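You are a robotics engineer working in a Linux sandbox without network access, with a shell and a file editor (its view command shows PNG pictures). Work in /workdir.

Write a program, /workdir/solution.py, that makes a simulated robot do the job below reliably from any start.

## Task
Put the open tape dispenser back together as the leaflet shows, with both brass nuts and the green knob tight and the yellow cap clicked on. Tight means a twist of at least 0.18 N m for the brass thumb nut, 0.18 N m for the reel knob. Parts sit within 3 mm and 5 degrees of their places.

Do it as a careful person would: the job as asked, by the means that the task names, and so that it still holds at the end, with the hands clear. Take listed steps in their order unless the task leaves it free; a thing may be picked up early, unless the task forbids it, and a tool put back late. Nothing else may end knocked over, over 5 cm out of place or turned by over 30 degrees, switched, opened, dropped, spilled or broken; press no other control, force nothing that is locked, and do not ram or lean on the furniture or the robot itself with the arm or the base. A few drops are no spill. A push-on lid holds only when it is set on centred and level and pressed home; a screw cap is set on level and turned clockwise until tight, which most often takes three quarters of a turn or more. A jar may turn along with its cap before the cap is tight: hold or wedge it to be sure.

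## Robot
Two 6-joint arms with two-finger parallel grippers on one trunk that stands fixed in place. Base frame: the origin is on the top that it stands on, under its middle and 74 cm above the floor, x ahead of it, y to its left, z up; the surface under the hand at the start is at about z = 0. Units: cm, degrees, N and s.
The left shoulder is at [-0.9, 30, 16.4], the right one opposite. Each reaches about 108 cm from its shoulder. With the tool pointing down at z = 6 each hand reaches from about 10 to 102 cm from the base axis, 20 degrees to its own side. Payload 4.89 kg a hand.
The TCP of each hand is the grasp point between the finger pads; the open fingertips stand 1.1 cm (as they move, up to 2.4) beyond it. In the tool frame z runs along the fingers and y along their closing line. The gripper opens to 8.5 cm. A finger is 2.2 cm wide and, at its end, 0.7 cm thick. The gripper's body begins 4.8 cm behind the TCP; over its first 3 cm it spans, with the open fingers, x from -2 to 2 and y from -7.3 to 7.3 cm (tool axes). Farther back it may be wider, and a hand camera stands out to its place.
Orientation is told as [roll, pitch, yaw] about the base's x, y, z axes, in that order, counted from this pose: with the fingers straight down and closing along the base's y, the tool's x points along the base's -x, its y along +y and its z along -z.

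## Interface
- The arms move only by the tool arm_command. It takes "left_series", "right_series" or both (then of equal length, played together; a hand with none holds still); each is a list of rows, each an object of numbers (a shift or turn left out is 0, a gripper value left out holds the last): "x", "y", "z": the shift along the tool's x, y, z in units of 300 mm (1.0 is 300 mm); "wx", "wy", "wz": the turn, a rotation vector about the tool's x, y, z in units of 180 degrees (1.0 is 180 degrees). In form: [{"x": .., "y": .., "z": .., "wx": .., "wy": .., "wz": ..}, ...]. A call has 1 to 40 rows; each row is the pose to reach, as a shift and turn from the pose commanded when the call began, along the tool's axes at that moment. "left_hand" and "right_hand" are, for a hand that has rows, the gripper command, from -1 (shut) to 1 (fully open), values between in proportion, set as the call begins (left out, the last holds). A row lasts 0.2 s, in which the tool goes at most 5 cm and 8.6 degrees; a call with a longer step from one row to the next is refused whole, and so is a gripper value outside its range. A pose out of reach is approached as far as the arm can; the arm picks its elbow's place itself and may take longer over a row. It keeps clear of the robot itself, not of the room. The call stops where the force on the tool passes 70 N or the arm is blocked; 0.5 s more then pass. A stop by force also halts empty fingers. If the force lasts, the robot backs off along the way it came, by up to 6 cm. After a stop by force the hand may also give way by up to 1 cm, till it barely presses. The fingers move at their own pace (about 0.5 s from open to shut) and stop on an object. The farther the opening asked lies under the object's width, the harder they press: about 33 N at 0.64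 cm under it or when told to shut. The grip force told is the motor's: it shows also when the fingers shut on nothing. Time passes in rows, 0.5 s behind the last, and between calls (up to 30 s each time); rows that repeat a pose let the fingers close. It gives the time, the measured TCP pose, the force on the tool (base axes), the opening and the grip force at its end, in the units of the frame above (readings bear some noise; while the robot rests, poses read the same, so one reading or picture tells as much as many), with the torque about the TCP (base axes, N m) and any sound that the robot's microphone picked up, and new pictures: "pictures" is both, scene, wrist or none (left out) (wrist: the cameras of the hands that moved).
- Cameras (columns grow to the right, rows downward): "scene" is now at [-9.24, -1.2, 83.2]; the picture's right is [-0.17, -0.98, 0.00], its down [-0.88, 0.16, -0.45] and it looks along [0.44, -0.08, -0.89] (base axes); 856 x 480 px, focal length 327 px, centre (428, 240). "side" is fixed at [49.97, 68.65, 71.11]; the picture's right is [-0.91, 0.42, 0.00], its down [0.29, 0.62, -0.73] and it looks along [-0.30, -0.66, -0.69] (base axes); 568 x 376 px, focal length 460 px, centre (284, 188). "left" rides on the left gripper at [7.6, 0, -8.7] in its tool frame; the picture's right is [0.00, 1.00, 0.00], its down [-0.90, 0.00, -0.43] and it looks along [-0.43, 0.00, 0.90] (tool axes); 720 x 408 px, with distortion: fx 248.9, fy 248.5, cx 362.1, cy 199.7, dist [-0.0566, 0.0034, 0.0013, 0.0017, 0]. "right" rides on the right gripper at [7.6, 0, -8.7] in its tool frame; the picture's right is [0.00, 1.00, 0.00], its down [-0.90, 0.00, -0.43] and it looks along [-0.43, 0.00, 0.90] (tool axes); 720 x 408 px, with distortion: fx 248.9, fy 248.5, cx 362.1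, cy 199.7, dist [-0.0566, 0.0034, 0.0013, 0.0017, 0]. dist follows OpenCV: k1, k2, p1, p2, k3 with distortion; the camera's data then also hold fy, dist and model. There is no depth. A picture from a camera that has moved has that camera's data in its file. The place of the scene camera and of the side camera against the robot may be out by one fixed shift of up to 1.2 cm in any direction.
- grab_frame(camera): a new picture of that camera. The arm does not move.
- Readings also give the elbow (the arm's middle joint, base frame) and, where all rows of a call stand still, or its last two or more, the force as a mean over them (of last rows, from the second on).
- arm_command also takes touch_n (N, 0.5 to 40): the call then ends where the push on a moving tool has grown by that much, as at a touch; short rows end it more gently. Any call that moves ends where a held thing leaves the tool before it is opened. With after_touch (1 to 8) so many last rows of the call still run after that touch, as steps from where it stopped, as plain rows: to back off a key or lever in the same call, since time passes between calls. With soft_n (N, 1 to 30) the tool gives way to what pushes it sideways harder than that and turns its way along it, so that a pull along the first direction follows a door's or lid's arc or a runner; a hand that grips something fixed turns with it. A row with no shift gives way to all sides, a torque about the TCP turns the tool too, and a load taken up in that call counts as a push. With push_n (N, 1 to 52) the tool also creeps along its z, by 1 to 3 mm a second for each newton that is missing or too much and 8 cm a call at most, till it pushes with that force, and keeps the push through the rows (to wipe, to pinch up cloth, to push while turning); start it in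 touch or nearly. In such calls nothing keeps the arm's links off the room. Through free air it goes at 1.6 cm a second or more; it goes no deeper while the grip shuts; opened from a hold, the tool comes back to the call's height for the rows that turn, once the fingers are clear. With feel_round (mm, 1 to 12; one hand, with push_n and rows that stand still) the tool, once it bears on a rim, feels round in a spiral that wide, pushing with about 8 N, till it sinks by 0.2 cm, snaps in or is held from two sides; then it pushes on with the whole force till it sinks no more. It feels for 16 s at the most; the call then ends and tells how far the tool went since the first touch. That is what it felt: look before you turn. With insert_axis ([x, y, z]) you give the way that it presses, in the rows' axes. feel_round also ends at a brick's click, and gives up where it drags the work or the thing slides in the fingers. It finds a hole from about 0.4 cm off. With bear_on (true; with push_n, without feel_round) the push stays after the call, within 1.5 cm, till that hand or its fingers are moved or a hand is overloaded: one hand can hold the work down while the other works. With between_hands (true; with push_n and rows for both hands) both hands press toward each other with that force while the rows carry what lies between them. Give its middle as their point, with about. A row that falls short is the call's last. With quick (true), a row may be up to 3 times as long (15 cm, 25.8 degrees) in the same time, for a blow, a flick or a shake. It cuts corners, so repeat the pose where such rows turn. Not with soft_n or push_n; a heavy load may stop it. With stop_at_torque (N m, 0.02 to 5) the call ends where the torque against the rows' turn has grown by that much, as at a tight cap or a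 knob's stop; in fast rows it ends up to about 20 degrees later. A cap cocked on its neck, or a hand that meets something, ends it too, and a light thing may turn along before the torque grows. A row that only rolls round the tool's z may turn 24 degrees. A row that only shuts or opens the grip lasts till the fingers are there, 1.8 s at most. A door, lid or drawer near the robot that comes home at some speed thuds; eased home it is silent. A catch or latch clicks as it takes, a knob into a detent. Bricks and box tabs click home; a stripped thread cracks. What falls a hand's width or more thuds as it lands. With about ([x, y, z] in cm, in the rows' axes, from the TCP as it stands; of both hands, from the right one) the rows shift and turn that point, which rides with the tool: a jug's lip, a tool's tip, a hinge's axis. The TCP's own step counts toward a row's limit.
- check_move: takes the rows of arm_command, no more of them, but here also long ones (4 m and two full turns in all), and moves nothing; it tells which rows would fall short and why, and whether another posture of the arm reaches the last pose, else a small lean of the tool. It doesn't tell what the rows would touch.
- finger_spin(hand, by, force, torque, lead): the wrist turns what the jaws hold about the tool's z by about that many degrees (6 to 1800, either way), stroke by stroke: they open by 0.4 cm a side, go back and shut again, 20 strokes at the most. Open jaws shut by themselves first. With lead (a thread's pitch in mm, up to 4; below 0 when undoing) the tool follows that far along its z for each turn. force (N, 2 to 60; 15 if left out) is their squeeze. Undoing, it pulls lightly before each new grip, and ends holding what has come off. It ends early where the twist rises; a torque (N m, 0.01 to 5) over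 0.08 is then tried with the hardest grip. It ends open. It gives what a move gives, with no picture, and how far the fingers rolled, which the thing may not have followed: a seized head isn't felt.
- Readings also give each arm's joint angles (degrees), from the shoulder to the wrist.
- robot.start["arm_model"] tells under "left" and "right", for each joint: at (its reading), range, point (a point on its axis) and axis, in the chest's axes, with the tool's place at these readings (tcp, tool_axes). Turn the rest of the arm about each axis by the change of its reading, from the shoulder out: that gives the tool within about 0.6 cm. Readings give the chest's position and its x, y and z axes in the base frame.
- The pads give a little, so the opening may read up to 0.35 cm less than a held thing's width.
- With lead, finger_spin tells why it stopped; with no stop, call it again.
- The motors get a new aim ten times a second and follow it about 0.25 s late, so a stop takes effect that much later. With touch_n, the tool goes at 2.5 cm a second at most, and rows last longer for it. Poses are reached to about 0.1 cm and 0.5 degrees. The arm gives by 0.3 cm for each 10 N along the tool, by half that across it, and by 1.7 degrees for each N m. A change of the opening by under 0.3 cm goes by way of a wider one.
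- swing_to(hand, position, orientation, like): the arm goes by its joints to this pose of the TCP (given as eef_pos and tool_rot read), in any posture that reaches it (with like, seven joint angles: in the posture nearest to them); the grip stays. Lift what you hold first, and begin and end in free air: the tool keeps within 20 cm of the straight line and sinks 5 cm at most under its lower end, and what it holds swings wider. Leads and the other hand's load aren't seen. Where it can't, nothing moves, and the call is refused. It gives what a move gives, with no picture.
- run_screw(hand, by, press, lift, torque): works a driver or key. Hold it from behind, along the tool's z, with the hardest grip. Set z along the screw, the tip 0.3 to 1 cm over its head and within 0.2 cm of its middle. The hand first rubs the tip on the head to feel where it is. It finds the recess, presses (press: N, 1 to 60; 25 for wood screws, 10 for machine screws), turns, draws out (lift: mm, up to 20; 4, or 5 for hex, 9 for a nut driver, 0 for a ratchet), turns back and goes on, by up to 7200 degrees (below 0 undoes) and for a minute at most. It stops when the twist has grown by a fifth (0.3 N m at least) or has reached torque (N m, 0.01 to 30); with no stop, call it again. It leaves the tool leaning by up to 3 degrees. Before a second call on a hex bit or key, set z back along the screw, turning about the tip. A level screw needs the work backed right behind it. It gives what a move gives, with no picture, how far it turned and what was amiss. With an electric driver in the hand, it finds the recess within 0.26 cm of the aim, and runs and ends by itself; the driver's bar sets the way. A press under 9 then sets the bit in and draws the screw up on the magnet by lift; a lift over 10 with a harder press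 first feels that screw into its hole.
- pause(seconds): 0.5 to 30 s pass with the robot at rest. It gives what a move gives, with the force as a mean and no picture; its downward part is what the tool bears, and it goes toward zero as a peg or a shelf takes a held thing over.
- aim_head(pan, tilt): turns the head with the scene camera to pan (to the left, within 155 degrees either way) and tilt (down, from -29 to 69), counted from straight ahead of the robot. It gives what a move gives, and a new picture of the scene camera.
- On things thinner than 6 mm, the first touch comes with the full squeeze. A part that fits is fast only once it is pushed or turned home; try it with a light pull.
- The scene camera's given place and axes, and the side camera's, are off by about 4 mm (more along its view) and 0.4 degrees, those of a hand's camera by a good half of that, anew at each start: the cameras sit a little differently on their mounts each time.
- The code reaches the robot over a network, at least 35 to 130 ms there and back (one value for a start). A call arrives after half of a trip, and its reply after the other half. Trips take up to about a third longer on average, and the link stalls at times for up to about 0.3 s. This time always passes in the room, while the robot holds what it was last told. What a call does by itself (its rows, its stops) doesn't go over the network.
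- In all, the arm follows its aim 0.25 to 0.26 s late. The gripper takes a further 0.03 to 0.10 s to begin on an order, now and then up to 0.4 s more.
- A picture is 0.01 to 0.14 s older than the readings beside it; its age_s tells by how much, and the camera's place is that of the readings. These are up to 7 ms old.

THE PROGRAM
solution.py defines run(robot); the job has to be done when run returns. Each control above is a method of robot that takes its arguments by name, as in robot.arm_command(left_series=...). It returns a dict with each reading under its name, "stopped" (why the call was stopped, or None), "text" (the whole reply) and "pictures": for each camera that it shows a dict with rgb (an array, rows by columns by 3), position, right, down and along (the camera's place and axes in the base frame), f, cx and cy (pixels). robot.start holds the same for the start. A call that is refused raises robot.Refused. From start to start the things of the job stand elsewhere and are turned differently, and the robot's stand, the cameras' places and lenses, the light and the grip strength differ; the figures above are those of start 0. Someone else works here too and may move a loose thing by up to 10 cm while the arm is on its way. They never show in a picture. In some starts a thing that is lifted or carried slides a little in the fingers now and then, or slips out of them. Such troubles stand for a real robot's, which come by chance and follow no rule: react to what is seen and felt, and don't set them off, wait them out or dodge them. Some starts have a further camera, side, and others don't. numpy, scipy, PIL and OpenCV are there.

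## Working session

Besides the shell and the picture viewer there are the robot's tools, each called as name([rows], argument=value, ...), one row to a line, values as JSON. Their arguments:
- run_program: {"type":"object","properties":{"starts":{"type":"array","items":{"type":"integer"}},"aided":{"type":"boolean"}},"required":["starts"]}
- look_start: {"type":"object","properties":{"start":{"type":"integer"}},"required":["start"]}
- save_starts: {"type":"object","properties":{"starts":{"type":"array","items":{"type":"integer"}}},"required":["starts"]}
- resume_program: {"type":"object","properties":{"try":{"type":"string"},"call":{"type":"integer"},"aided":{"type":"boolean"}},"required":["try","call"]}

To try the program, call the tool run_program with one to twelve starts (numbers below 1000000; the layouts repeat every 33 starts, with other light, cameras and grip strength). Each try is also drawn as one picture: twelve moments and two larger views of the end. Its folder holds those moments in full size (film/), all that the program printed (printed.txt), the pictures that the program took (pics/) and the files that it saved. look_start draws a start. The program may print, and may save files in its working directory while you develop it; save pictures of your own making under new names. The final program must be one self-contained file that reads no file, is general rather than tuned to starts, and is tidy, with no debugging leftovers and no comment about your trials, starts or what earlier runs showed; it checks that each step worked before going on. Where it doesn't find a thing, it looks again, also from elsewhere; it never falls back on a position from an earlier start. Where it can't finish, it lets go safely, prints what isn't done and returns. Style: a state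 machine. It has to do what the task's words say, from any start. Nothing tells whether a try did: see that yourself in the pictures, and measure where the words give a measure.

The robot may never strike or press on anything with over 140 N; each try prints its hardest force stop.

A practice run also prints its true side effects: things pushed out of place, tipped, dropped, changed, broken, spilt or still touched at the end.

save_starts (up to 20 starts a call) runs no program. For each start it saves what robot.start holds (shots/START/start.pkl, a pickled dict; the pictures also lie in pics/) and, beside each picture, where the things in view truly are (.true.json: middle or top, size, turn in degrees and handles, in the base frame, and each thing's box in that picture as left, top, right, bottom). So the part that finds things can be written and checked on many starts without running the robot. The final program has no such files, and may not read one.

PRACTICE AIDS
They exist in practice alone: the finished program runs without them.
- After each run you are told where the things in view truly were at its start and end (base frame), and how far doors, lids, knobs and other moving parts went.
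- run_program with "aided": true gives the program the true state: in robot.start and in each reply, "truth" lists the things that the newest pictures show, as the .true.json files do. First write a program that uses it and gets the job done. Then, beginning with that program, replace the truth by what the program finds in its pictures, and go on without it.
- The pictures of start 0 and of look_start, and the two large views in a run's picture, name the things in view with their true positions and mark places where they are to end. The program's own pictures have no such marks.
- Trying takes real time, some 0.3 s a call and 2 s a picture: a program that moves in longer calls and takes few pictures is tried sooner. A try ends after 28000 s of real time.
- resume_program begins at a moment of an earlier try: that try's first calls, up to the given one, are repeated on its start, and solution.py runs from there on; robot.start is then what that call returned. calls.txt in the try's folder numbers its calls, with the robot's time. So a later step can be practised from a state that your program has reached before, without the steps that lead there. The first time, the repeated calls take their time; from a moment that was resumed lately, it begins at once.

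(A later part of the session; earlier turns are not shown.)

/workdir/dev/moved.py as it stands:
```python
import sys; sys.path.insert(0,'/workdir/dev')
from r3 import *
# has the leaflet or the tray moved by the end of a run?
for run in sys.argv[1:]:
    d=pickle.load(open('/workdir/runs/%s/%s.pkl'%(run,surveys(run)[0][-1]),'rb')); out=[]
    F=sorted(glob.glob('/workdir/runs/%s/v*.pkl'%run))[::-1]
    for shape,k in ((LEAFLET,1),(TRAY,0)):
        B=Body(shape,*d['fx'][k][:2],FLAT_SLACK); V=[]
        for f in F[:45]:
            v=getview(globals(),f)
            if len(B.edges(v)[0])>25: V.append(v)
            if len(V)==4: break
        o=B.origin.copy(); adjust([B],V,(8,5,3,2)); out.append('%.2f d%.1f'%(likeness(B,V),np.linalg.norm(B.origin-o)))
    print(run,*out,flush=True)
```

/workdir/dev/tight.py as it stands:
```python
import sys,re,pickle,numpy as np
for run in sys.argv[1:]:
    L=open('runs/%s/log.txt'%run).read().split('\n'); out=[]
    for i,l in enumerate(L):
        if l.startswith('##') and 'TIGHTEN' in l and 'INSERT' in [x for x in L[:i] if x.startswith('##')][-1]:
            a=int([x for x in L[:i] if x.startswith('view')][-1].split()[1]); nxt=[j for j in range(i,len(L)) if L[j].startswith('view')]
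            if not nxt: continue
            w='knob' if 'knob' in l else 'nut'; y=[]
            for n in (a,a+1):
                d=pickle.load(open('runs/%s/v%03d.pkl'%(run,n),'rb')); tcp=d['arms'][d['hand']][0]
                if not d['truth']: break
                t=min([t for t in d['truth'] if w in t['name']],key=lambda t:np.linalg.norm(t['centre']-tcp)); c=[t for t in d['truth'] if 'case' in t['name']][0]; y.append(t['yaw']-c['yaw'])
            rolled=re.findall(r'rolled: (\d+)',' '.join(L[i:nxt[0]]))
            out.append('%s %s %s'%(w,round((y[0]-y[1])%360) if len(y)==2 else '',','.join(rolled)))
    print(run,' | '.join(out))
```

run_program(starts=[70,74,79,80,81,82,88,89,90,93,97,98], aided=true)

```text
start 70: the program ran to its end; ended at 1203 s after 366 calls; force stops 0; side effects: none; picture: runs/031_start70/film.png
truly, at the start (base frame, cm): open dispenser case middle [38.1, -10.7, 5.6], turned -180.0 degrees; brass bush middle [48.0, 4.1, 0.5], turned -126.0 degrees; pillar sleeve middle [15.4, -8.8, 2.0], turned 34.0 degrees; brass bush middle [41.5, 0.5, 0.5], turned -83.0 degrees; pillar sleeve middle [31.2, 29.0, 2.8], turned -100.0 degrees; ribbed feed roller middle [19.7, 14.2, 1.5], turned -144.0 degrees; rubber pinch roller middle [30.0, 0.8, 1.5], turned 23.0 degrees; bridge bar middle [40.7, 17.0, 2.3], turned 0.0 degrees; guide spool middle [51.5, -52.0, 2.0], turned 174.0 degrees; reel hub middle [27.6, -30.0, 2.3], turned -106.0 degrees; small tape roll middle [49.9, -37.0, 1.0], turned 155.0 degrees; reel flange middle [26.7, -48.5, 0.8], turned 87.0 degrees; brass thumb nut middle [24.6, 28.8, 1.6], turned 132.0 degrees; brass thumb nut middle [9.7, -3.9, 0.8], turned -168.0 degrees; shaft cap middle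 [27.3, -39.7, 0.7], turned -97.0 degrees; reel knob middle [17.9, -31.4, 0.8], turned 46.0 degrees
truly, at the end (base frame, cm): open dispenser case middle [37.7, -10.5, 5.6], turned 178.0 degrees; brass bush middle [45.5, -12.0, 5.5], turned -69.0 degrees; pillar sleeve middle [45.4, -16.4, 7.0], turned 30.0 degrees; brass bush middle [45.6, -9.5, 5.5], turned -69.0 degrees; pillar sleeve middle [45.7, -5.2, 7.0], turned -149.0 degrees; ribbed feed roller middle [45.6, -9.6, 7.4], turned 169.0 degrees; rubber pinch roller middle [45.5, -12.0, 7.4], turned 6.0 degrees; bridge bar middle [45.6, -10.8, 9.3], turned -2.0 degrees; guide spool middle [40.5, -5.6, 7.0], turned -157.0 degrees; reel hub middle [32.7, -11.8, 7.3], turned -91.0 degrees; small tape roll middle [32.6, -11.7, 7.3], turned -144.0 degrees; reel flange middle [32.6, -11.8, 9.0], turned 146.0 degrees; brass thumb nut middle [45.7, -5.2, 10.3], turned 40.0 degrees; brass thumb nut middle [45.4, -16.4, 10.3], turned 14.0 degrees; shaft cap middle [40.5, -5.6, 9.7], turned -83.0 degrees; reel knob middle [32.7, -11.8, 10.6], turned 106.0 degrees
The dispenser is put together.

start 74: the program ran to its end; ended at 1105 s after 329 calls; force stops 0; side effects: none; picture: runs/031_start74/film.png
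truly, at the start (base frame, cm): open dispenser case middle [22.7, -4.3, 5.6], turned -88.0 degrees; brass bush middle [33.6, 30.0, 1.3], turned 44.0 degrees; pillar sleeve middle [35.5, 0.5, 2.0], turned -20.0 degrees; brass bush middle [45.3, 6.0, 0.5], turned -54.0 degrees; pillar sleeve middle [34.2, 23.8, 2.8], turned -165.0 degrees; ribbed feed roller middle [37.0, -14.1, 1.5], turned -126.0 degrees; rubber pinch roller middle [36.7, -9.2, 1.5], turned -10.0 degrees; bridge bar middle [40.7, 22.0, 2.3], turned 0.0 degrees; guide spool middle [46.3, -7.6, 2.0], turned -11.0 degrees; reel hub middle [45.8, -15.7, 2.3], turned 89.0 degrees; small tape roll middle [34.7, -40.8, 1.0], turned -4.0 degrees; reel flange middle [15.6, -23.9, 0.8], turned -78.0 degrees; brass thumb nut middle [40.1, 32.3, 1.6], turned -17.0 degrees; reel knob middle [37.1, -30.0, 0.8], turned 126.0 degrees; dispenser leaflet middle [63.2, -2.5, 13.3], turned -93.0 degrees; roller bin middle [60.8, 51.0, 6.3], turned -88.0 degrees
truly, at the end (base frame, cm): open dispenser case middle [22.3, -4.6, 5.6], turned -88.0 degrees; pillar sleeve middle [16.5, 3.0, 7.0], turned -27.0 degrees; pillar sleeve middle [27.7, 3.4, 7.0], turned 109.0 degrees; ribbed feed roller middle [20.9, 3.1, 7.4], turned -140.0 degrees; rubber pinch roller middle [23.3, 3.2, 7.4], turned -40.0 degrees; bridge bar middle [22.0, 3.2, 9.3], turned 92.0 degrees; guide spool middle [17.3, -2.1, 7.0], turned 18.0 degrees; reel hub middle [23.9, -9.5, 7.3], turned 111.0 degrees; small tape roll middle [23.8, -9.5, 7.3], turned 75.0 degrees; reel flange middle [23.9, -9.5, 9.0], turned -64.0 degrees; brass thumb nut middle [16.5, 3.0, 10.3], turned 144.0 degrees; brass thumb nut middle [27.7, 3.4, 10.3], turned -59.0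 degrees; shaft cap middle [17.2, -2.2, 9.7], turned -173.0 degrees; reel knob middle [23.9, -9.6, 10.6], turned 121.0 degrees; roller bin middle [60.8, 51.0, 6.3], turned -88.0 degrees; tape roll middle [63.8, 93.0, 3.0], turned -40.0 degrees
The dispenser is put together.

start 79: the program ran to its end; ended at 1051 s after 331 calls; force stops 0; side effects: none; picture: runs/031_start79/film.png
truly, at the start (base frame, cm): open dispenser case middle [20.9, -2.2, 5.6], turned 82.0 degrees; brass bush middle [29.8, 18.1, 1.3], turned -137.0 degrees; pillar sleeve middle [18.6, 15.2, 2.0], turned 92.0 degrees; brass bush middle [35.3, 20.9, 1.3], turned -53.0 degrees; pillar sleeve middle [45.0, 3.6, 2.0], turned 41.0 degrees; ribbed feed roller middle [37.7, -12.0, 1.5], turned 156.0 degrees; rubber pinch roller middle [19.5, 22.3, 1.5], turned -53.0 degrees; bridge bar middle [40.7, 22.0, 2.3], turned 0.0 degrees; guide spool middle [44.5, -3.6, 2.0], turned -167.0 degrees; reel hub middle [38.6, -25.5, 2.3], turned 103.0 degrees; small tape roll middle [50.1, -47.4, 1.0], turned 100.0 degrees; reel flange middle [32.4, -41.5, 0.8], turned 121.0 degrees; brass thumb nut middle [49.3, 13.8, 0.8], turned 36.0 degrees; brass thumb nut middle [13.8, 27.7, 0.8], turned -59.0 degrees; shaft cap middle [14.6, -16.7, 0.7], turned -140.0 degrees; reel knob middle [48.3, -20.4, 0.8], turned -53.0 degrees
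truly, at the end (base frame, cm): open dispenser case middle [20.5, -2.2, 5.6], turned 81.0 degrees; pillar sleeve middle [24.9, -10.8, 7.0], turned 76.0 degrees; brass bush middle [18.1, -9.8, 5.5], turned -54.0 degrees; pillar sleeve middle [13.8, -9.2, 7.0], turned 41.0 degrees; ribbed feed roller middle [20.6, -10.2, 7.4], turned 126.0 degrees; rubber pinch roller middle [18.2, -9.8, 7.4], turned -113.0 degrees; bridge bar middle [19.3, -9.9, 9.3], turned 81.0 degrees; guide spool middle [25.1, -5.5, 7.0], turned -135.0 degrees; reel hub middle [19.9, 2.9, 7.3], turned 148.0 degrees; small tape roll middle [19.8, 2.8, 7.3], turned -169.0 degrees; reel flange middle [19.9, 2.9, 9.0], turned -171.0 degrees; brass thumb nut middle [13.8, -9.1, 10.3], turned -7.0 degrees; brass thumb nut middle [24.9, -10.8, 10.3], turned -146.0 degrees; shaft cap middle [25.1, -5.6, 9.7], turned -67.0 degrees; reel knob middle [19.9, 2.9, 10.6], turned -45.0 degrees; roller bin middle [60.8, 51.0, 6.3], turned -88.0 degrees
The dispenser is put together.

start 80: the program ran to its end; ended at 1316 s after 409 calls; force stops 0; side effects: none; picture: runs/031_start80/film.png
truly, at the start (base frame, cm): open dispenser case middle [23.7, 0.2, 5.6], turned -4.0 degrees; pillar sleeve middle [34.3, 17.7, 2.8], turned 88.0 degrees; brass bush middle [38.5, 38.6, 1.3], turned 138.0 degrees; pillar sleeve middle [7.0, 18.8, 2.0], turned -92.0 degrees; ribbed feed roller middle [43.3, 15.0, 1.5], turned 179.0 degrees; rubber pinch roller middle [32.0, 41.8, 1.5], turned -124.0 degrees; bridge bar middle [35.7, 27.0, 2.3], turned 0.0 degrees; guide spool middle [20.3, -25.1, 2.0], turned 12.0 degrees; reel hub middle [40.4, -18.4, 2.3], turned 105.0 degrees; small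 tape roll middle [34.1, -45.9, 1.0], turned -107.0 degrees; reel flange middle [6.3, -20.0, 0.8], turned -174.0 degrees; brass thumb nut middle [27.7, 20.7, 1.6], turned 74.0 degrees; brass thumb nut middle [29.1, 33.1, 1.6], turned -111.0 degrees; shaft cap middle [38.2, -32.8, 0.7], turned -91.0 degrees; reel knob middle [42.9, -6.5, 0.8], turned -17.0 degrees; dispenser leaflet middle [58.6, 0.2, 13.3], turned -91.0 degrees
truly, at the end (base frame, cm): open dispenser case middle [23.7, 0.3, 5.6], turned -4.0 degrees; pillar sleeve middle [16.3, 6.4, 7.0], turned 116.0 degrees; pillar sleeve middle [15.5, -4.8, 7.0], turned -104.0 degrees; ribbed feed roller middle [15.8, -0.4, 7.4], turned 103.0 degrees; rubber pinch roller middle [16.0, 2.1, 7.4], turned 179.0 degrees; bridge bar middle [15.9, 0.8, 9.3], turned -5.0 degrees; guide spool middle [20.7, -4.5, 7.0], turned 57.0 degrees; reel hub middle [28.8, 1.3, 7.3], turned 135.0 degrees; small tape roll middle [28.8, 1.3, 7.3], turned -16.0 degrees; reel flange middle [28.8, 1.3, 9.0], turned -150.0 degrees; brass thumb nut middle [15.5, -4.7, 10.3], turned 30.0 degrees; brass thumb nut middle [16.4, 6.4, 10.3], turned -165.0 degrees; shaft cap middle [20.7, -4.5, 9.7], turned -31.0 degrees; reel knob middle [28.8, 1.3, 10.6], turned -36.0 degrees; roller bin middle [55.8, 56.0, 6.3], turned -88.0 degrees; dispenser leaflet middle [58.6, 0.2, 13.3], turned -91.0 degrees
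The dispenser is put together.

start 81: the program ran to its end; ended at 1119 s after 353 calls; force stops 0; side effects: none; picture: runs/031_start81/film.png
truly, at the start (base frame, cm): open dispenser case middle [38.2, -8.0, 5.6], turned -98.0 degrees; pillar sleeve middle [10.5, -7.5, 2.0], turned 153.0 degrees; pillar sleeve middle [32.2, 13.6, 2.8], turned -98.0 degrees; ribbed feed roller middle [28.6, 37.4, 1.5], turned 175.0 degrees; rubber pinch roller middle [19.1, 20.6, 1.5], turned -163.0 degrees; bridge bar middle [40.7, 22.0, 2.3], turned 0.0 degrees; guide spool middle [25.5, -6.8, 2.0], turned -44.0 degrees; reel hub middle [26.4, -31.2, 2.3], turned 92.0 degrees; small tape roll middle [41.4, -35.8, 1.0], turned 158.0 degrees; reel flange middle [31.3, -50.3, 0.8], turned -78.0 degrees; brass thumb nut middle [16.2, 28.4, 0.8], turned -30.0 degrees; brass thumb nut middle [58.5, 28.1, 0.8], turned 11.0 degrees; shaft cap middle [17.4, -10.4, 0.7], turned -144.0 degrees; reel knob middle [22.8, -15.0, 0.8], turned 170.0 degrees; dispenser leaflet middle [62.9, -15.6, 13.3], turned -85.0 degrees; roller bin middle [60.8, 51.0, 6.3], turned -88.0 degrees
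truly, at the end (base frame, cm): open dispenser case middle [37.8, -7.8, 5.6], turned -97.0 degrees; pillar sleeve middle [33.3, 0.7, 7.0], turned 138.0 degrees; pillar sleeve middle [44.4, -0.8, 7.0], turned -111.0 degrees; ribbed feed roller middle [37.6, 0.1, 7.4], turned 99.0 degrees; rubber pinch roller middle [40.0, -0.2, 7.4], turned 137.0 degrees; bridge bar middle [38.9, 0.0, 9.3], turned 82.0 degrees; guide spool middle [33.2, -4.5, 7.0], turned 16.0 degrees; reel hub middle [38.6, -12.9, 7.3], turned 107.0 degrees; small tape roll middle [38.6, -12.8, 7.3], turned -159.0 degrees; reel flange middle [38.7, -12.9, 9.0], turned 3.0 degrees; brass thumb nut middle [44.4, -0.8, 10.3], turned -115.0 degrees; brass thumb nut middle [33.3, 0.7, 10.3], turned -22.0 degrees; shaft cap middle [33.2, -4.5, 9.7], turned -160.0 degrees; reel knob middle [38.6, -12.9, 10.6], turned 112.0 degrees; dispenser leaflet middle [62.9, -15.6, 13.3], turned -85.0 degrees; roller bin middle [60.8, 51.0, 6.3], turned -88.0 degrees
The dispenser is put together.

start 82: the program ran to its end; ended at 1472 s after 498 calls; force stops 0; side effects: none; picture: runs/031_start82/film.png
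truly, at the start (base frame, cm): open dispenser case middle [34.8, 5.0, 5.6], turned -90.0 degrees; brass bush middle [36.7, 33.2, 1.3], turned -95.0 degrees; pillar sleeve middle [45.2, 10.1, 2.0], turned 175.0 degrees; brass bush middle [47.0, 6.3, 0.5], turned -95.0 degrees; pillar sleeve middle [46.1, 0.4, 2.0], turned 160.0 degrees; ribbed feed roller middle [37.2, 48.8, 1.5], turned -23.0 degrees; rubber pinch roller middle [17.1, 26.5, 1.5], turned -16.0 degrees; bridge bar middle [40.7, 32.0, 2.3], turned 0.0 degrees; guide spool middle [18.3, 20.6, 2.0], turned -172.0 degrees; reel hub middle [36.3, -15.9, 2.3], turned -91.0 degrees; small tape roll middle [39.4, -35.5, 1.0], turned -62.0 degrees; reel flange middle [14.4, -16.5, 0.8], turned 93.0 degrees; brass thumb nut middle [20.6, -1.4, 0.8], turned 86.0 degrees; brass thumb nut middle [20.9, 4.5, 0.8], turned 152.0 degrees; shaft cap middle [26.2, -11.0, 0.7], turned 153.0 degrees; reel knob middle [52.7, -20.3, 0.8], turned 39.0 degrees
truly, at the end (base frame, cm): open dispenser case middle [34.5, 5.1, 5.6], turned -89.0 degrees; brass bush middle [35.6, 12.9, 5.5], turned -114.0 degrees; pillar sleeve middle [28.8, 12.8, 7.0], turned 167.0 degrees; brass bush middle [33.1, 12.8, 5.5], turned -5.0 degrees; pillar sleeve middle [39.9, 13.0, 7.0], turned 172.0 degrees; ribbed feed roller middle [33.1, 12.8, 7.4], turned -52.0 degrees; rubber pinch roller middle [35.6, 12.9, 7.4], turned -75.0 degrees; bridge bar middle [34.3, 12.9, 9.3], turned -89.0 degrees; guide spool middle [29.5, 7.6, 7.0], turned -142.0 degrees; reel hub middle [36.0, 0.1, 7.3], turned -61.0 degrees; small tape roll middle [34.8, -1.3, 7.8], turned -34.0 degrees; reel flange middle [14.4, -16.5, 0.8], turned 93.0 degrees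; brass thumb nut middle [39.9, 13.0, 10.3], turned 123.0 degrees; brass thumb nut middle [28.7, 12.8, 10.3], turned 173.0 degrees; shaft cap middle [29.5, 7.6, 9.7], turned 167.0 degrees; reel knob middle [52.7, -20.3, 0.8], turned 39.0 degrees
The tape roll left the fingers.
Giving up: survey was tried too often.
Not done: tape roll on the spindle; reel flange on the spindle; reel knob on the spindle

start 88: the program ran to its end; ended at 1276 s after 413 calls; force stops 0; side effects: none; picture: runs/031_start88/film.png
truly, at the start (base frame, cm): open dispenser case middle [38.9, 4.3, 5.6], turned -91.0 degrees; pillar sleeve middle [44.2, 47.1, 2.0], turned -87.0 degrees; brass bush middle [33.5, 25.3, 1.3], turned -133.0 degrees; pillar sleeve middle [50.2, 22.9, 2.0], turned -108.0 degrees; ribbed feed roller middle [50.7, 3.3, 1.5], turned 136.0 degrees; rubber pinch roller middle [21.3, 35.3, 1.5], turned -72.0 degrees; bridge bar middle [40.7, 32.0, 2.3], turned 0.0 degrees; guide spool middle [46.5, -11.2, 2.0], turned 109.0 degrees; reel hub middle [37.3, -22.6, 2.3], turned -85.0 degrees; small tape roll middle [50.9, -25.7, 1.0], turned 174.0 degrees; reel flange middle [24.2, -16.5, 0.8], turned 140.0 degrees; brass thumb nut middle [16.6, 5.9, 0.8], turned 94.0 degrees; brass thumb nut middle [6.0, 15.1, 0.8], turned 87.0 degrees; shaft cap middle [28.2, -27.7, 0.7], turned -44.0 degrees; reel knob middle [24.9, -35.6, 0.8], turned -82.0 degrees; dispenser leaflet middle [64.2, 5.0, 13.3], turned -90.0 degrees
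truly, at the end (base frame, cm): open dispenser case middle [38.6, 4.3, 5.6], turned -92.0 degrees; pillar sleeve middle [33.3, 12.2, 7.0], turned -134.0 degrees; pillar sleeve middle [44.5, 11.9, 7.0], turned -126.0 degrees; ribbed feed roller middle [37.6, 12.1, 7.4], turned 151.0 degrees; rubber pinch roller middle [40.1, 12.1, 7.4], turned -148.0 degrees; bridge bar middle [38.8, 12.0, 9.3], turned -92.0 degrees; guide spool middle [33.7, 7.0, 7.0], turned 64.0 degrees; reel hub middle [39.9, -0.8, 7.3], turned -58.0 degrees; small tape roll middle [39.8, -0.7, 7.3], turned -138.0 degrees; reel flange middle [39.8, -0.7, 9.0], turned 153.0 degrees; brass thumb nut middle [33.3, 12.3, 10.3], turned 107.0 degrees; brass thumb nut middle [44.5, 11.9, 10.3], turned -2.0 degrees; shaft cap middle [33.7, 7.0, 9.7], turned -13.0 degrees; reel knob middle [39.9, -0.8, 10.6], turned -49.0 degrees; dispenser leaflet middle [64.2, 5.0, 13.3], turned -90.0 degrees
The bridge bar left the fingers.
The bridge bar left the fingers.
The dispenser is put together.

start 89: the program ran to its end; ended at 1283 s after 414 calls; force stops 0; side effects: none; picture: runs/031_start89/film.png
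truly, at the start (base frame, cm): open dispenser case middle [35.1, -13.3, 5.6], turned -92.0 degrees; brass bush middle [35.6, 3.1, 1.3], turned 97.0 degrees; pillar sleeve middle [49.1, 10.0, 2.0], turned -164.0 degrees; brass bush middle [46.1, -1.2, 0.5], turned 103.0 degrees; pillar sleeve middle [11.2, 6.9, 2.0], turned 138.0 degrees; ribbed feed roller middle [39.8, 27.7, 1.5], turned -35.0 degrees; rubber pinch roller middle [15.2, 28.6, 1.5], turned -177.0 degrees; bridge bar middle [40.7, 12.0, 2.3], turned 0.0 degrees; guide spool middle [15.7, -28.5, 2.0], turned -54.0 degrees; reel hub middle [18.6, -18.1, 2.3], turned -2.0 degrees; small tape roll middle [45.1, -53.0, 1.0], turned -71.0 degrees; reel flange middle [16.8, -57.0, 0.8], turned -3.0 degrees; brass thumb nut middle [13.6, -2.4, 0.8], turned -61.0 degrees; brass thumb nut middle [46.7, -9.2, 0.8], turned -86.0 degrees; shaft cap middle [36.8, -28.3, 0.7], turned -23.0 degrees; reel knob middle [43.0, -33.8, 0.8], turned -32.0 degrees
truly, at the end (base frame, cm): open dispenser case middle [34.8, -13.9, 5.6], turned -92.0 degrees; brass bush middle [33.7, -6.1, 5.5], turned 66.0 degrees; pillar sleeve middle [40.6, -6.2, 7.0], turned 154.0 degrees; brass bush middle [36.2, -6.1, 5.5], turned 89.0 degrees; pillar sleeve middle [29.4, -5.9, 7.0], turned 154.0 degrees; ribbed feed roller middle [33.8, -6.1, 7.4], turned -36.0 degrees; rubber pinch roller middle [36.2, -6.1, 7.4], turned 122.0 degrees; bridge bar middle [35.0, -6.1, 9.3], turned 89.0 degrees; guide spool middle [29.9, -11.1, 7.0], turned -69.0 degrees; reel hub middle [36.0, -18.9, 7.3], turned -20.0 degrees; small tape roll middle [36.0, -18.9, 7.3], turned 12.0 degrees; reel flange middle [36.0, -18.9, 9.0], turned 58.0 degrees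; brass thumb nut middle [29.4, -5.9, 10.3], turned -132.0 degrees; brass thumb nut middle [40.6, -6.2, 10.3], turned -112.0 degrees; shaft cap middle [29.8, -11.1, 9.7], turned -84.0 degrees; reel knob middle [36.0, -18.9, 10.6], turned -66.0 degrees
The tape roll left the fingers.
The dispenser is put together.

start 90: the program ran to its end; ended at 1454 s after 564 calls; force stops 0; side effects: none; picture: runs/031_start90/film.png
truly, at the start (base frame, cm): open dispenser case middle [40.2, -4.1, 5.6], turned 151.0 degrees; pillar sleeve middle [23.1, 35.4, 2.0], turned 98.0 degrees; brass bush middle [31.6, 34.2, 1.3], turned 103.0 degrees; pillar sleeve middle [32.7, 41.7, 2.0], turned 39.0 degrees; ribbed feed roller middle [49.1, 26.1, 1.5], turned -108.0 degrees; rubber pinch roller middle [11.6, 6.6, 1.5], turned -16.0 degrees; bridge bar middle [40.7, 22.0, 2.3], turned 0.0 degrees; guide spool middle [20.4, -8.7, 2.0], turned 122.0 degrees; reel hub middle [29.8, -22.7, 2.3], turned 87.0 degrees; small tape roll middle [50.8, -35.5, 1.0], turned -110.0 degrees; reel flange middle [18.0, -32.9, 0.8], turned 92.0 degrees; brass thumb nut middle [16.3, 30.4, 0.8], turned 118.0 degrees; brass thumb nut middle [21.8, -13.9, 0.8], turned -17.0 degrees; reel knob middle [45.3, -51.5, 0.8], turned -48.0 degrees; dispenser leaflet middle [64.7, -3.9, 13.3], turned -89.0 degrees
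truly, at the end (base frame, cm): open dispenser case middle [40.2, -4.2, 5.6], turned 150.0 degrees; pillar sleeve middle [44.2, -12.9, 7.0], turned 52.0 degrees; pillar sleeve middle [49.7, -3.3, 7.0], turned -66.0 degrees; ribbed feed roller middle [47.6, -7.0, 7.4], turned 131.0 degrees; rubber pinch roller middle [46.3, -9.2, 7.4], turned -81.0 degrees; bridge bar middle [47.0, -8.1, 9.3], turned -30.0 degrees; guide spool middle [44.9, -1.2, 7.0], turned 47.0 degrees; reel hub middle [35.2, -3.0, 7.3], turned 119.0 degrees; small tape roll middle [35.0, -2.8, 7.8], turned -49.0 degrees; reel flange middle [32.1, -26.0, 0.8], turned 136.0 degrees; brass thumb nut middle [44.2, -13.0, 10.3], turned 1.0 degrees; brass thumb nut middle [49.7, -3.2, 10.3], turned -121.0 degrees; shaft cap middle [44.9, -1.2, 9.7], turned -163.0 degrees; reel knob middle [45.3, -51.5, 0.8], turned -48.0 degrees; roller bin middle [60.8, 51.0, 6.3], turned -88.0 degrees; tape roll middle [63.8, 93.0, 3.0], turned -40.0 degrees
Giving up: align was tried too often.
Not done: reel flange on the spindle; reel knob on the spindle

start 93: the program ran to its end; ended at 1212 s after 367 calls; force stops 0; side effects: none; picture: runs/031_start93/film.png
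truly, at the start (base frame, cm): open dispenser case middle [41.4, -4.2, 5.6], turned -81.0 degrees; brass bush middle [27.1, 12.5, 1.3], turned 19.0 degrees; pillar sleeve middle [13.9, 10.5, 2.0], turned -110.0 degrees; brass bush middle [15.6, 1.6, 0.5], turned 154.0 degrees; pillar sleeve middle [15.7, 29.4, 2.0], turned -17.0 degrees; ribbed feed roller middle [28.1, -7.9, 1.5], turned -45.0 degrees; rubber pinch roller middle [35.4, 27.4, 2.3], turned 179.0 degrees; bridge bar middle [40.7, 22.0, 2.3], turned 0.0 degrees; guide spool middle [27.6, 0.5, 2.0], turned 76.0 degrees; reel hub middle [31.2, -28.0, 2.3], turned -25.0 degrees; small tape roll middle [35.6, -44.2, 1.0], turned 147.0 degrees; reel flange middle [10.7, -19.1, 0.8], turned 115.0 degrees; brass thumb nut middle [18.4, 22.1, 0.8], turned -148.0 degrees; brass thumb nut middle [30.0, 29.8, 1.6], turned 126.0 degrees; shaft cap middle [34.6, -18.7, 0.7], turned 91.0 degrees; reel knob middle [17.6, -5.5, 0.8], turned 166.0 degrees
truly, at the end (base frame, cm): open dispenser case middle [41.2, -4.5, 5.6], turned -82.0 degrees; pillar sleeve middle [34.7, 2.5, 7.0], turned -102.0 degrees; pillar sleeve middle [45.7, 4.0, 7.0], turned -74.0 degrees; ribbed feed roller middle [39.0, 3.1, 7.4], turned -74.0 degrees; rubber pinch roller middle [41.4, 3.4, 7.4], turned 99.0 degrees; bridge bar middle [40.2, 3.2, 9.3], turned 97.0 degrees; guide spool middle [35.9, -2.6, 7.0], turned 30.0 degrees; reel hub middle [43.2, -9.3, 7.3], turned -12.0 degrees; small tape roll middle [43.1, -9.3, 7.3], turned -138.0 degrees; reel flange middle [43.2, -9.3, 9.0], turned 145.0 degrees; brass thumb nut middle [34.6, 2.5, 10.3], turned 123.0 degrees; brass thumb nut middle [45.7, 4.0, 10.3], turned 44.0 degrees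; shaft cap middle [35.9, -2.6, 9.7], turned 61.0 degrees; reel knob middle [43.3, -9.3, 10.6], turned 93.0 degrees; dispenser leaflet middle [64.9, -9.2, 13.3], turned -89.0 degrees; roller bin middle [60.8, 51.0, 6.3], turned -88.0 degrees
The dispenser is put together.

start 97: the program ran to its end; ended at 1230 s after 356 calls; force stops 0; side effects: none; picture: runs/031_start97/film.png
truly, at the start (base frame, cm): open dispenser case middle [25.2, -6.3, 5.6], turned -88.0 degrees; pillar sleeve middle [42.5, 36.6, 2.0], turned 101.0 degrees; pillar sleeve middle [25.0, 21.2, 2.8], turned 66.0 degrees; ribbed feed roller middle [23.5, 9.7, 2.3], turned -108.0 degrees; rubber pinch roller middle [1.3, 20.6, 1.5], turned -78.0 degrees; bridge bar middle [30.7, 22.0, 2.3], turned 0.0 degrees; guide spool middle [19.7, -21.8, 2.0], turned 165.0 degrees; reel hub middle [33.1, -24.6, 2.3], turned -92.0 degrees; small tape roll middle [26.6, -38.1, 1.0], turned -75.0 degrees; reel flange middle [4.2, -26.2, 0.8], turned -143.0 degrees; brass thumb nut middle [37.2, -6.3, 0.8], turned -22.0 degrees; brass thumb nut middle [38.7, 31.1, 0.8], turned -81.0 degrees; shaft cap middle [43.7, -42.7, 0.7], turned -119.0 degrees; reel knob middle [7.4, -5.5, 0.8], turned 118.0 degrees; dispenser leaflet middle [51.9, -1.3, 13.3], turned -91.0 degrees; roller bin middle [50.8, 51.0, 6.3], turned -88.0 degrees
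truly, at the end (base frame, cm): open dispenser case middle [24.9, -6.6, 5.6], turned -88.0 degrees; pillar sleeve middle [19.1, 1.0, 7.0], turned -35.0 degrees; pillar sleeve middle [30.3, 1.3, 7.0], turned 28.0 degrees; ribbed feed roller middle [23.4, 1.1, 7.4], turned -64.0 degrees; rubber pinch roller middle [25.9, 1.2, 7.4], turned -43.0 degrees; bridge bar middle [24.6, 1.2, 9.3], turned 92.0 degrees; guide spool middle [19.8, -4.2, 7.0], turned 148.0 degrees; reel hub middle [26.4, -11.6, 7.3], turned -64.0 degrees; small tape roll middle [26.4, -11.5, 7.3], turned -46.0 degrees; reel flange middle [26.4, -11.6, 9.0], turned -161.0 degrees; brass thumb nut middle [19.1, 1.0, 10.3], turned -16.0 degrees; brass thumb nut middle [30.3, 1.3, 10.3], turned -115.0 degrees; shaft cap middle [19.8, -4.2, 9.7], turned -45.0 degrees; reel knob middle [26.5, -11.6, 10.6], turned 96.0 degrees; roller bin middle [50.8, 51.0, 6.3], turned -88.0 degrees; dispenser leaflet middle [51.9, -1.3, 13.3], turned -91.0 degrees
No way in approach: no free way
No way in approach: no free way
No way in approach: no free way
No way in approach: no free way
No way in approach: no free way
No way in approach: no free way
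No way in approach: no free way
No way in approach: no free way
No way in approach: no free way
No way in approach: no free way
No way in approach: no free way
No way in approach: no free way
No way in approach: no free way
No way in approach: no free way
No way in approach: no free way
No way in approach: no free way
No way in approach: no free way
No way in approach: no free way
No way in approach: no free way
No way in approach: no free way
No way in approach: no free way
No way in approach: no free way
The dispenser is put together.

start 98: the program ran to its end; ended at 1117 s after 338 calls; force stops 0; side effects: none; picture: runs/031_start98/film.png
truly, at the start (base frame, cm): open dispenser case middle [35.2, 15.1, 5.6], turned -92.0 degrees; brass bush middle [34.7, 48.2, 1.3], turned -159.0 degrees; pillar sleeve middle [21.5, 26.7, 2.0], turned 135.0 degrees; brass bush middle [33.9, 39.2, 1.3], turned 106.0 degrees; pillar sleeve middle [24.2, 19.6, 2.0], turned -112.0 degrees; ribbed feed roller middle [10.4, 14.9, 1.5], turned -82.0 degrees; rubber pinch roller middle [14.6, 24.7, 1.5], turned -102.0 degrees; bridge bar middle [40.7, 42.0, 2.3], turned 0.0 degrees; guide spool middle [51.0, -2.4, 2.0], turned -28.0 degrees; reel hub middle [14.5, 1.5, 2.3], turned -168.0 degrees; small tape roll middle [54.6, -20.7, 1.0], turned 129.0 degrees; reel flange middle [12.5, -23.0, 0.8], turned 166.0 degrees; brass thumb nut middle [18.7, 38.6, 0.8], turned -167.0 degrees; brass thumb nut middle [49.5, 25.2, 0.8], turned 4.0 degrees; shaft cap middle [16.3, 19.4, 0.7], turned -35.0 degrees; reel knob middle [33.5, -13.8, 0.8], turned 65.0 degrees
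truly, at the end (base frame, cm): open dispenser case middle [34.5, 15.0, 5.6], turned -92.0 degrees; pillar sleeve middle [29.3, 23.0, 7.0], turned 107.0 degrees; pillar sleeve middle [40.5, 22.5, 7.0], turned -128.0 degrees; ribbed feed roller middle [33.6, 22.8, 7.4], turned -158.0 degrees; rubber pinch roller middle [36.0, 22.7, 7.4], turned -163.0 degrees; bridge bar middle [34.8, 22.8, 9.3], turned -92.0 degrees; guide spool middle [29.6, 17.8, 7.0], turned -89.0 degrees; reel hub middle [35.7, 9.9, 7.3], turned -142.0 degrees; small tape roll middle [35.7, 10.0, 7.3], turned 173.0 degrees; reel flange middle [35.8, 9.8, 9.0], turned -146.0 degrees; brass thumb nut middle [29.2, 23.0, 10.3], turned -136.0 degrees; brass thumb nut middle [40.4, 22.5, 10.3], turned 24.0 degrees; shaft cap middle [29.6, 17.7, 9.7], turned -52.0 degrees; reel knob middle [35.7, 9.9, 10.6], turned 36.0 degrees; roller bin middle [60.8, 71.0, 6.3], turned -88.0 degrees
The dispenser is put together.
```

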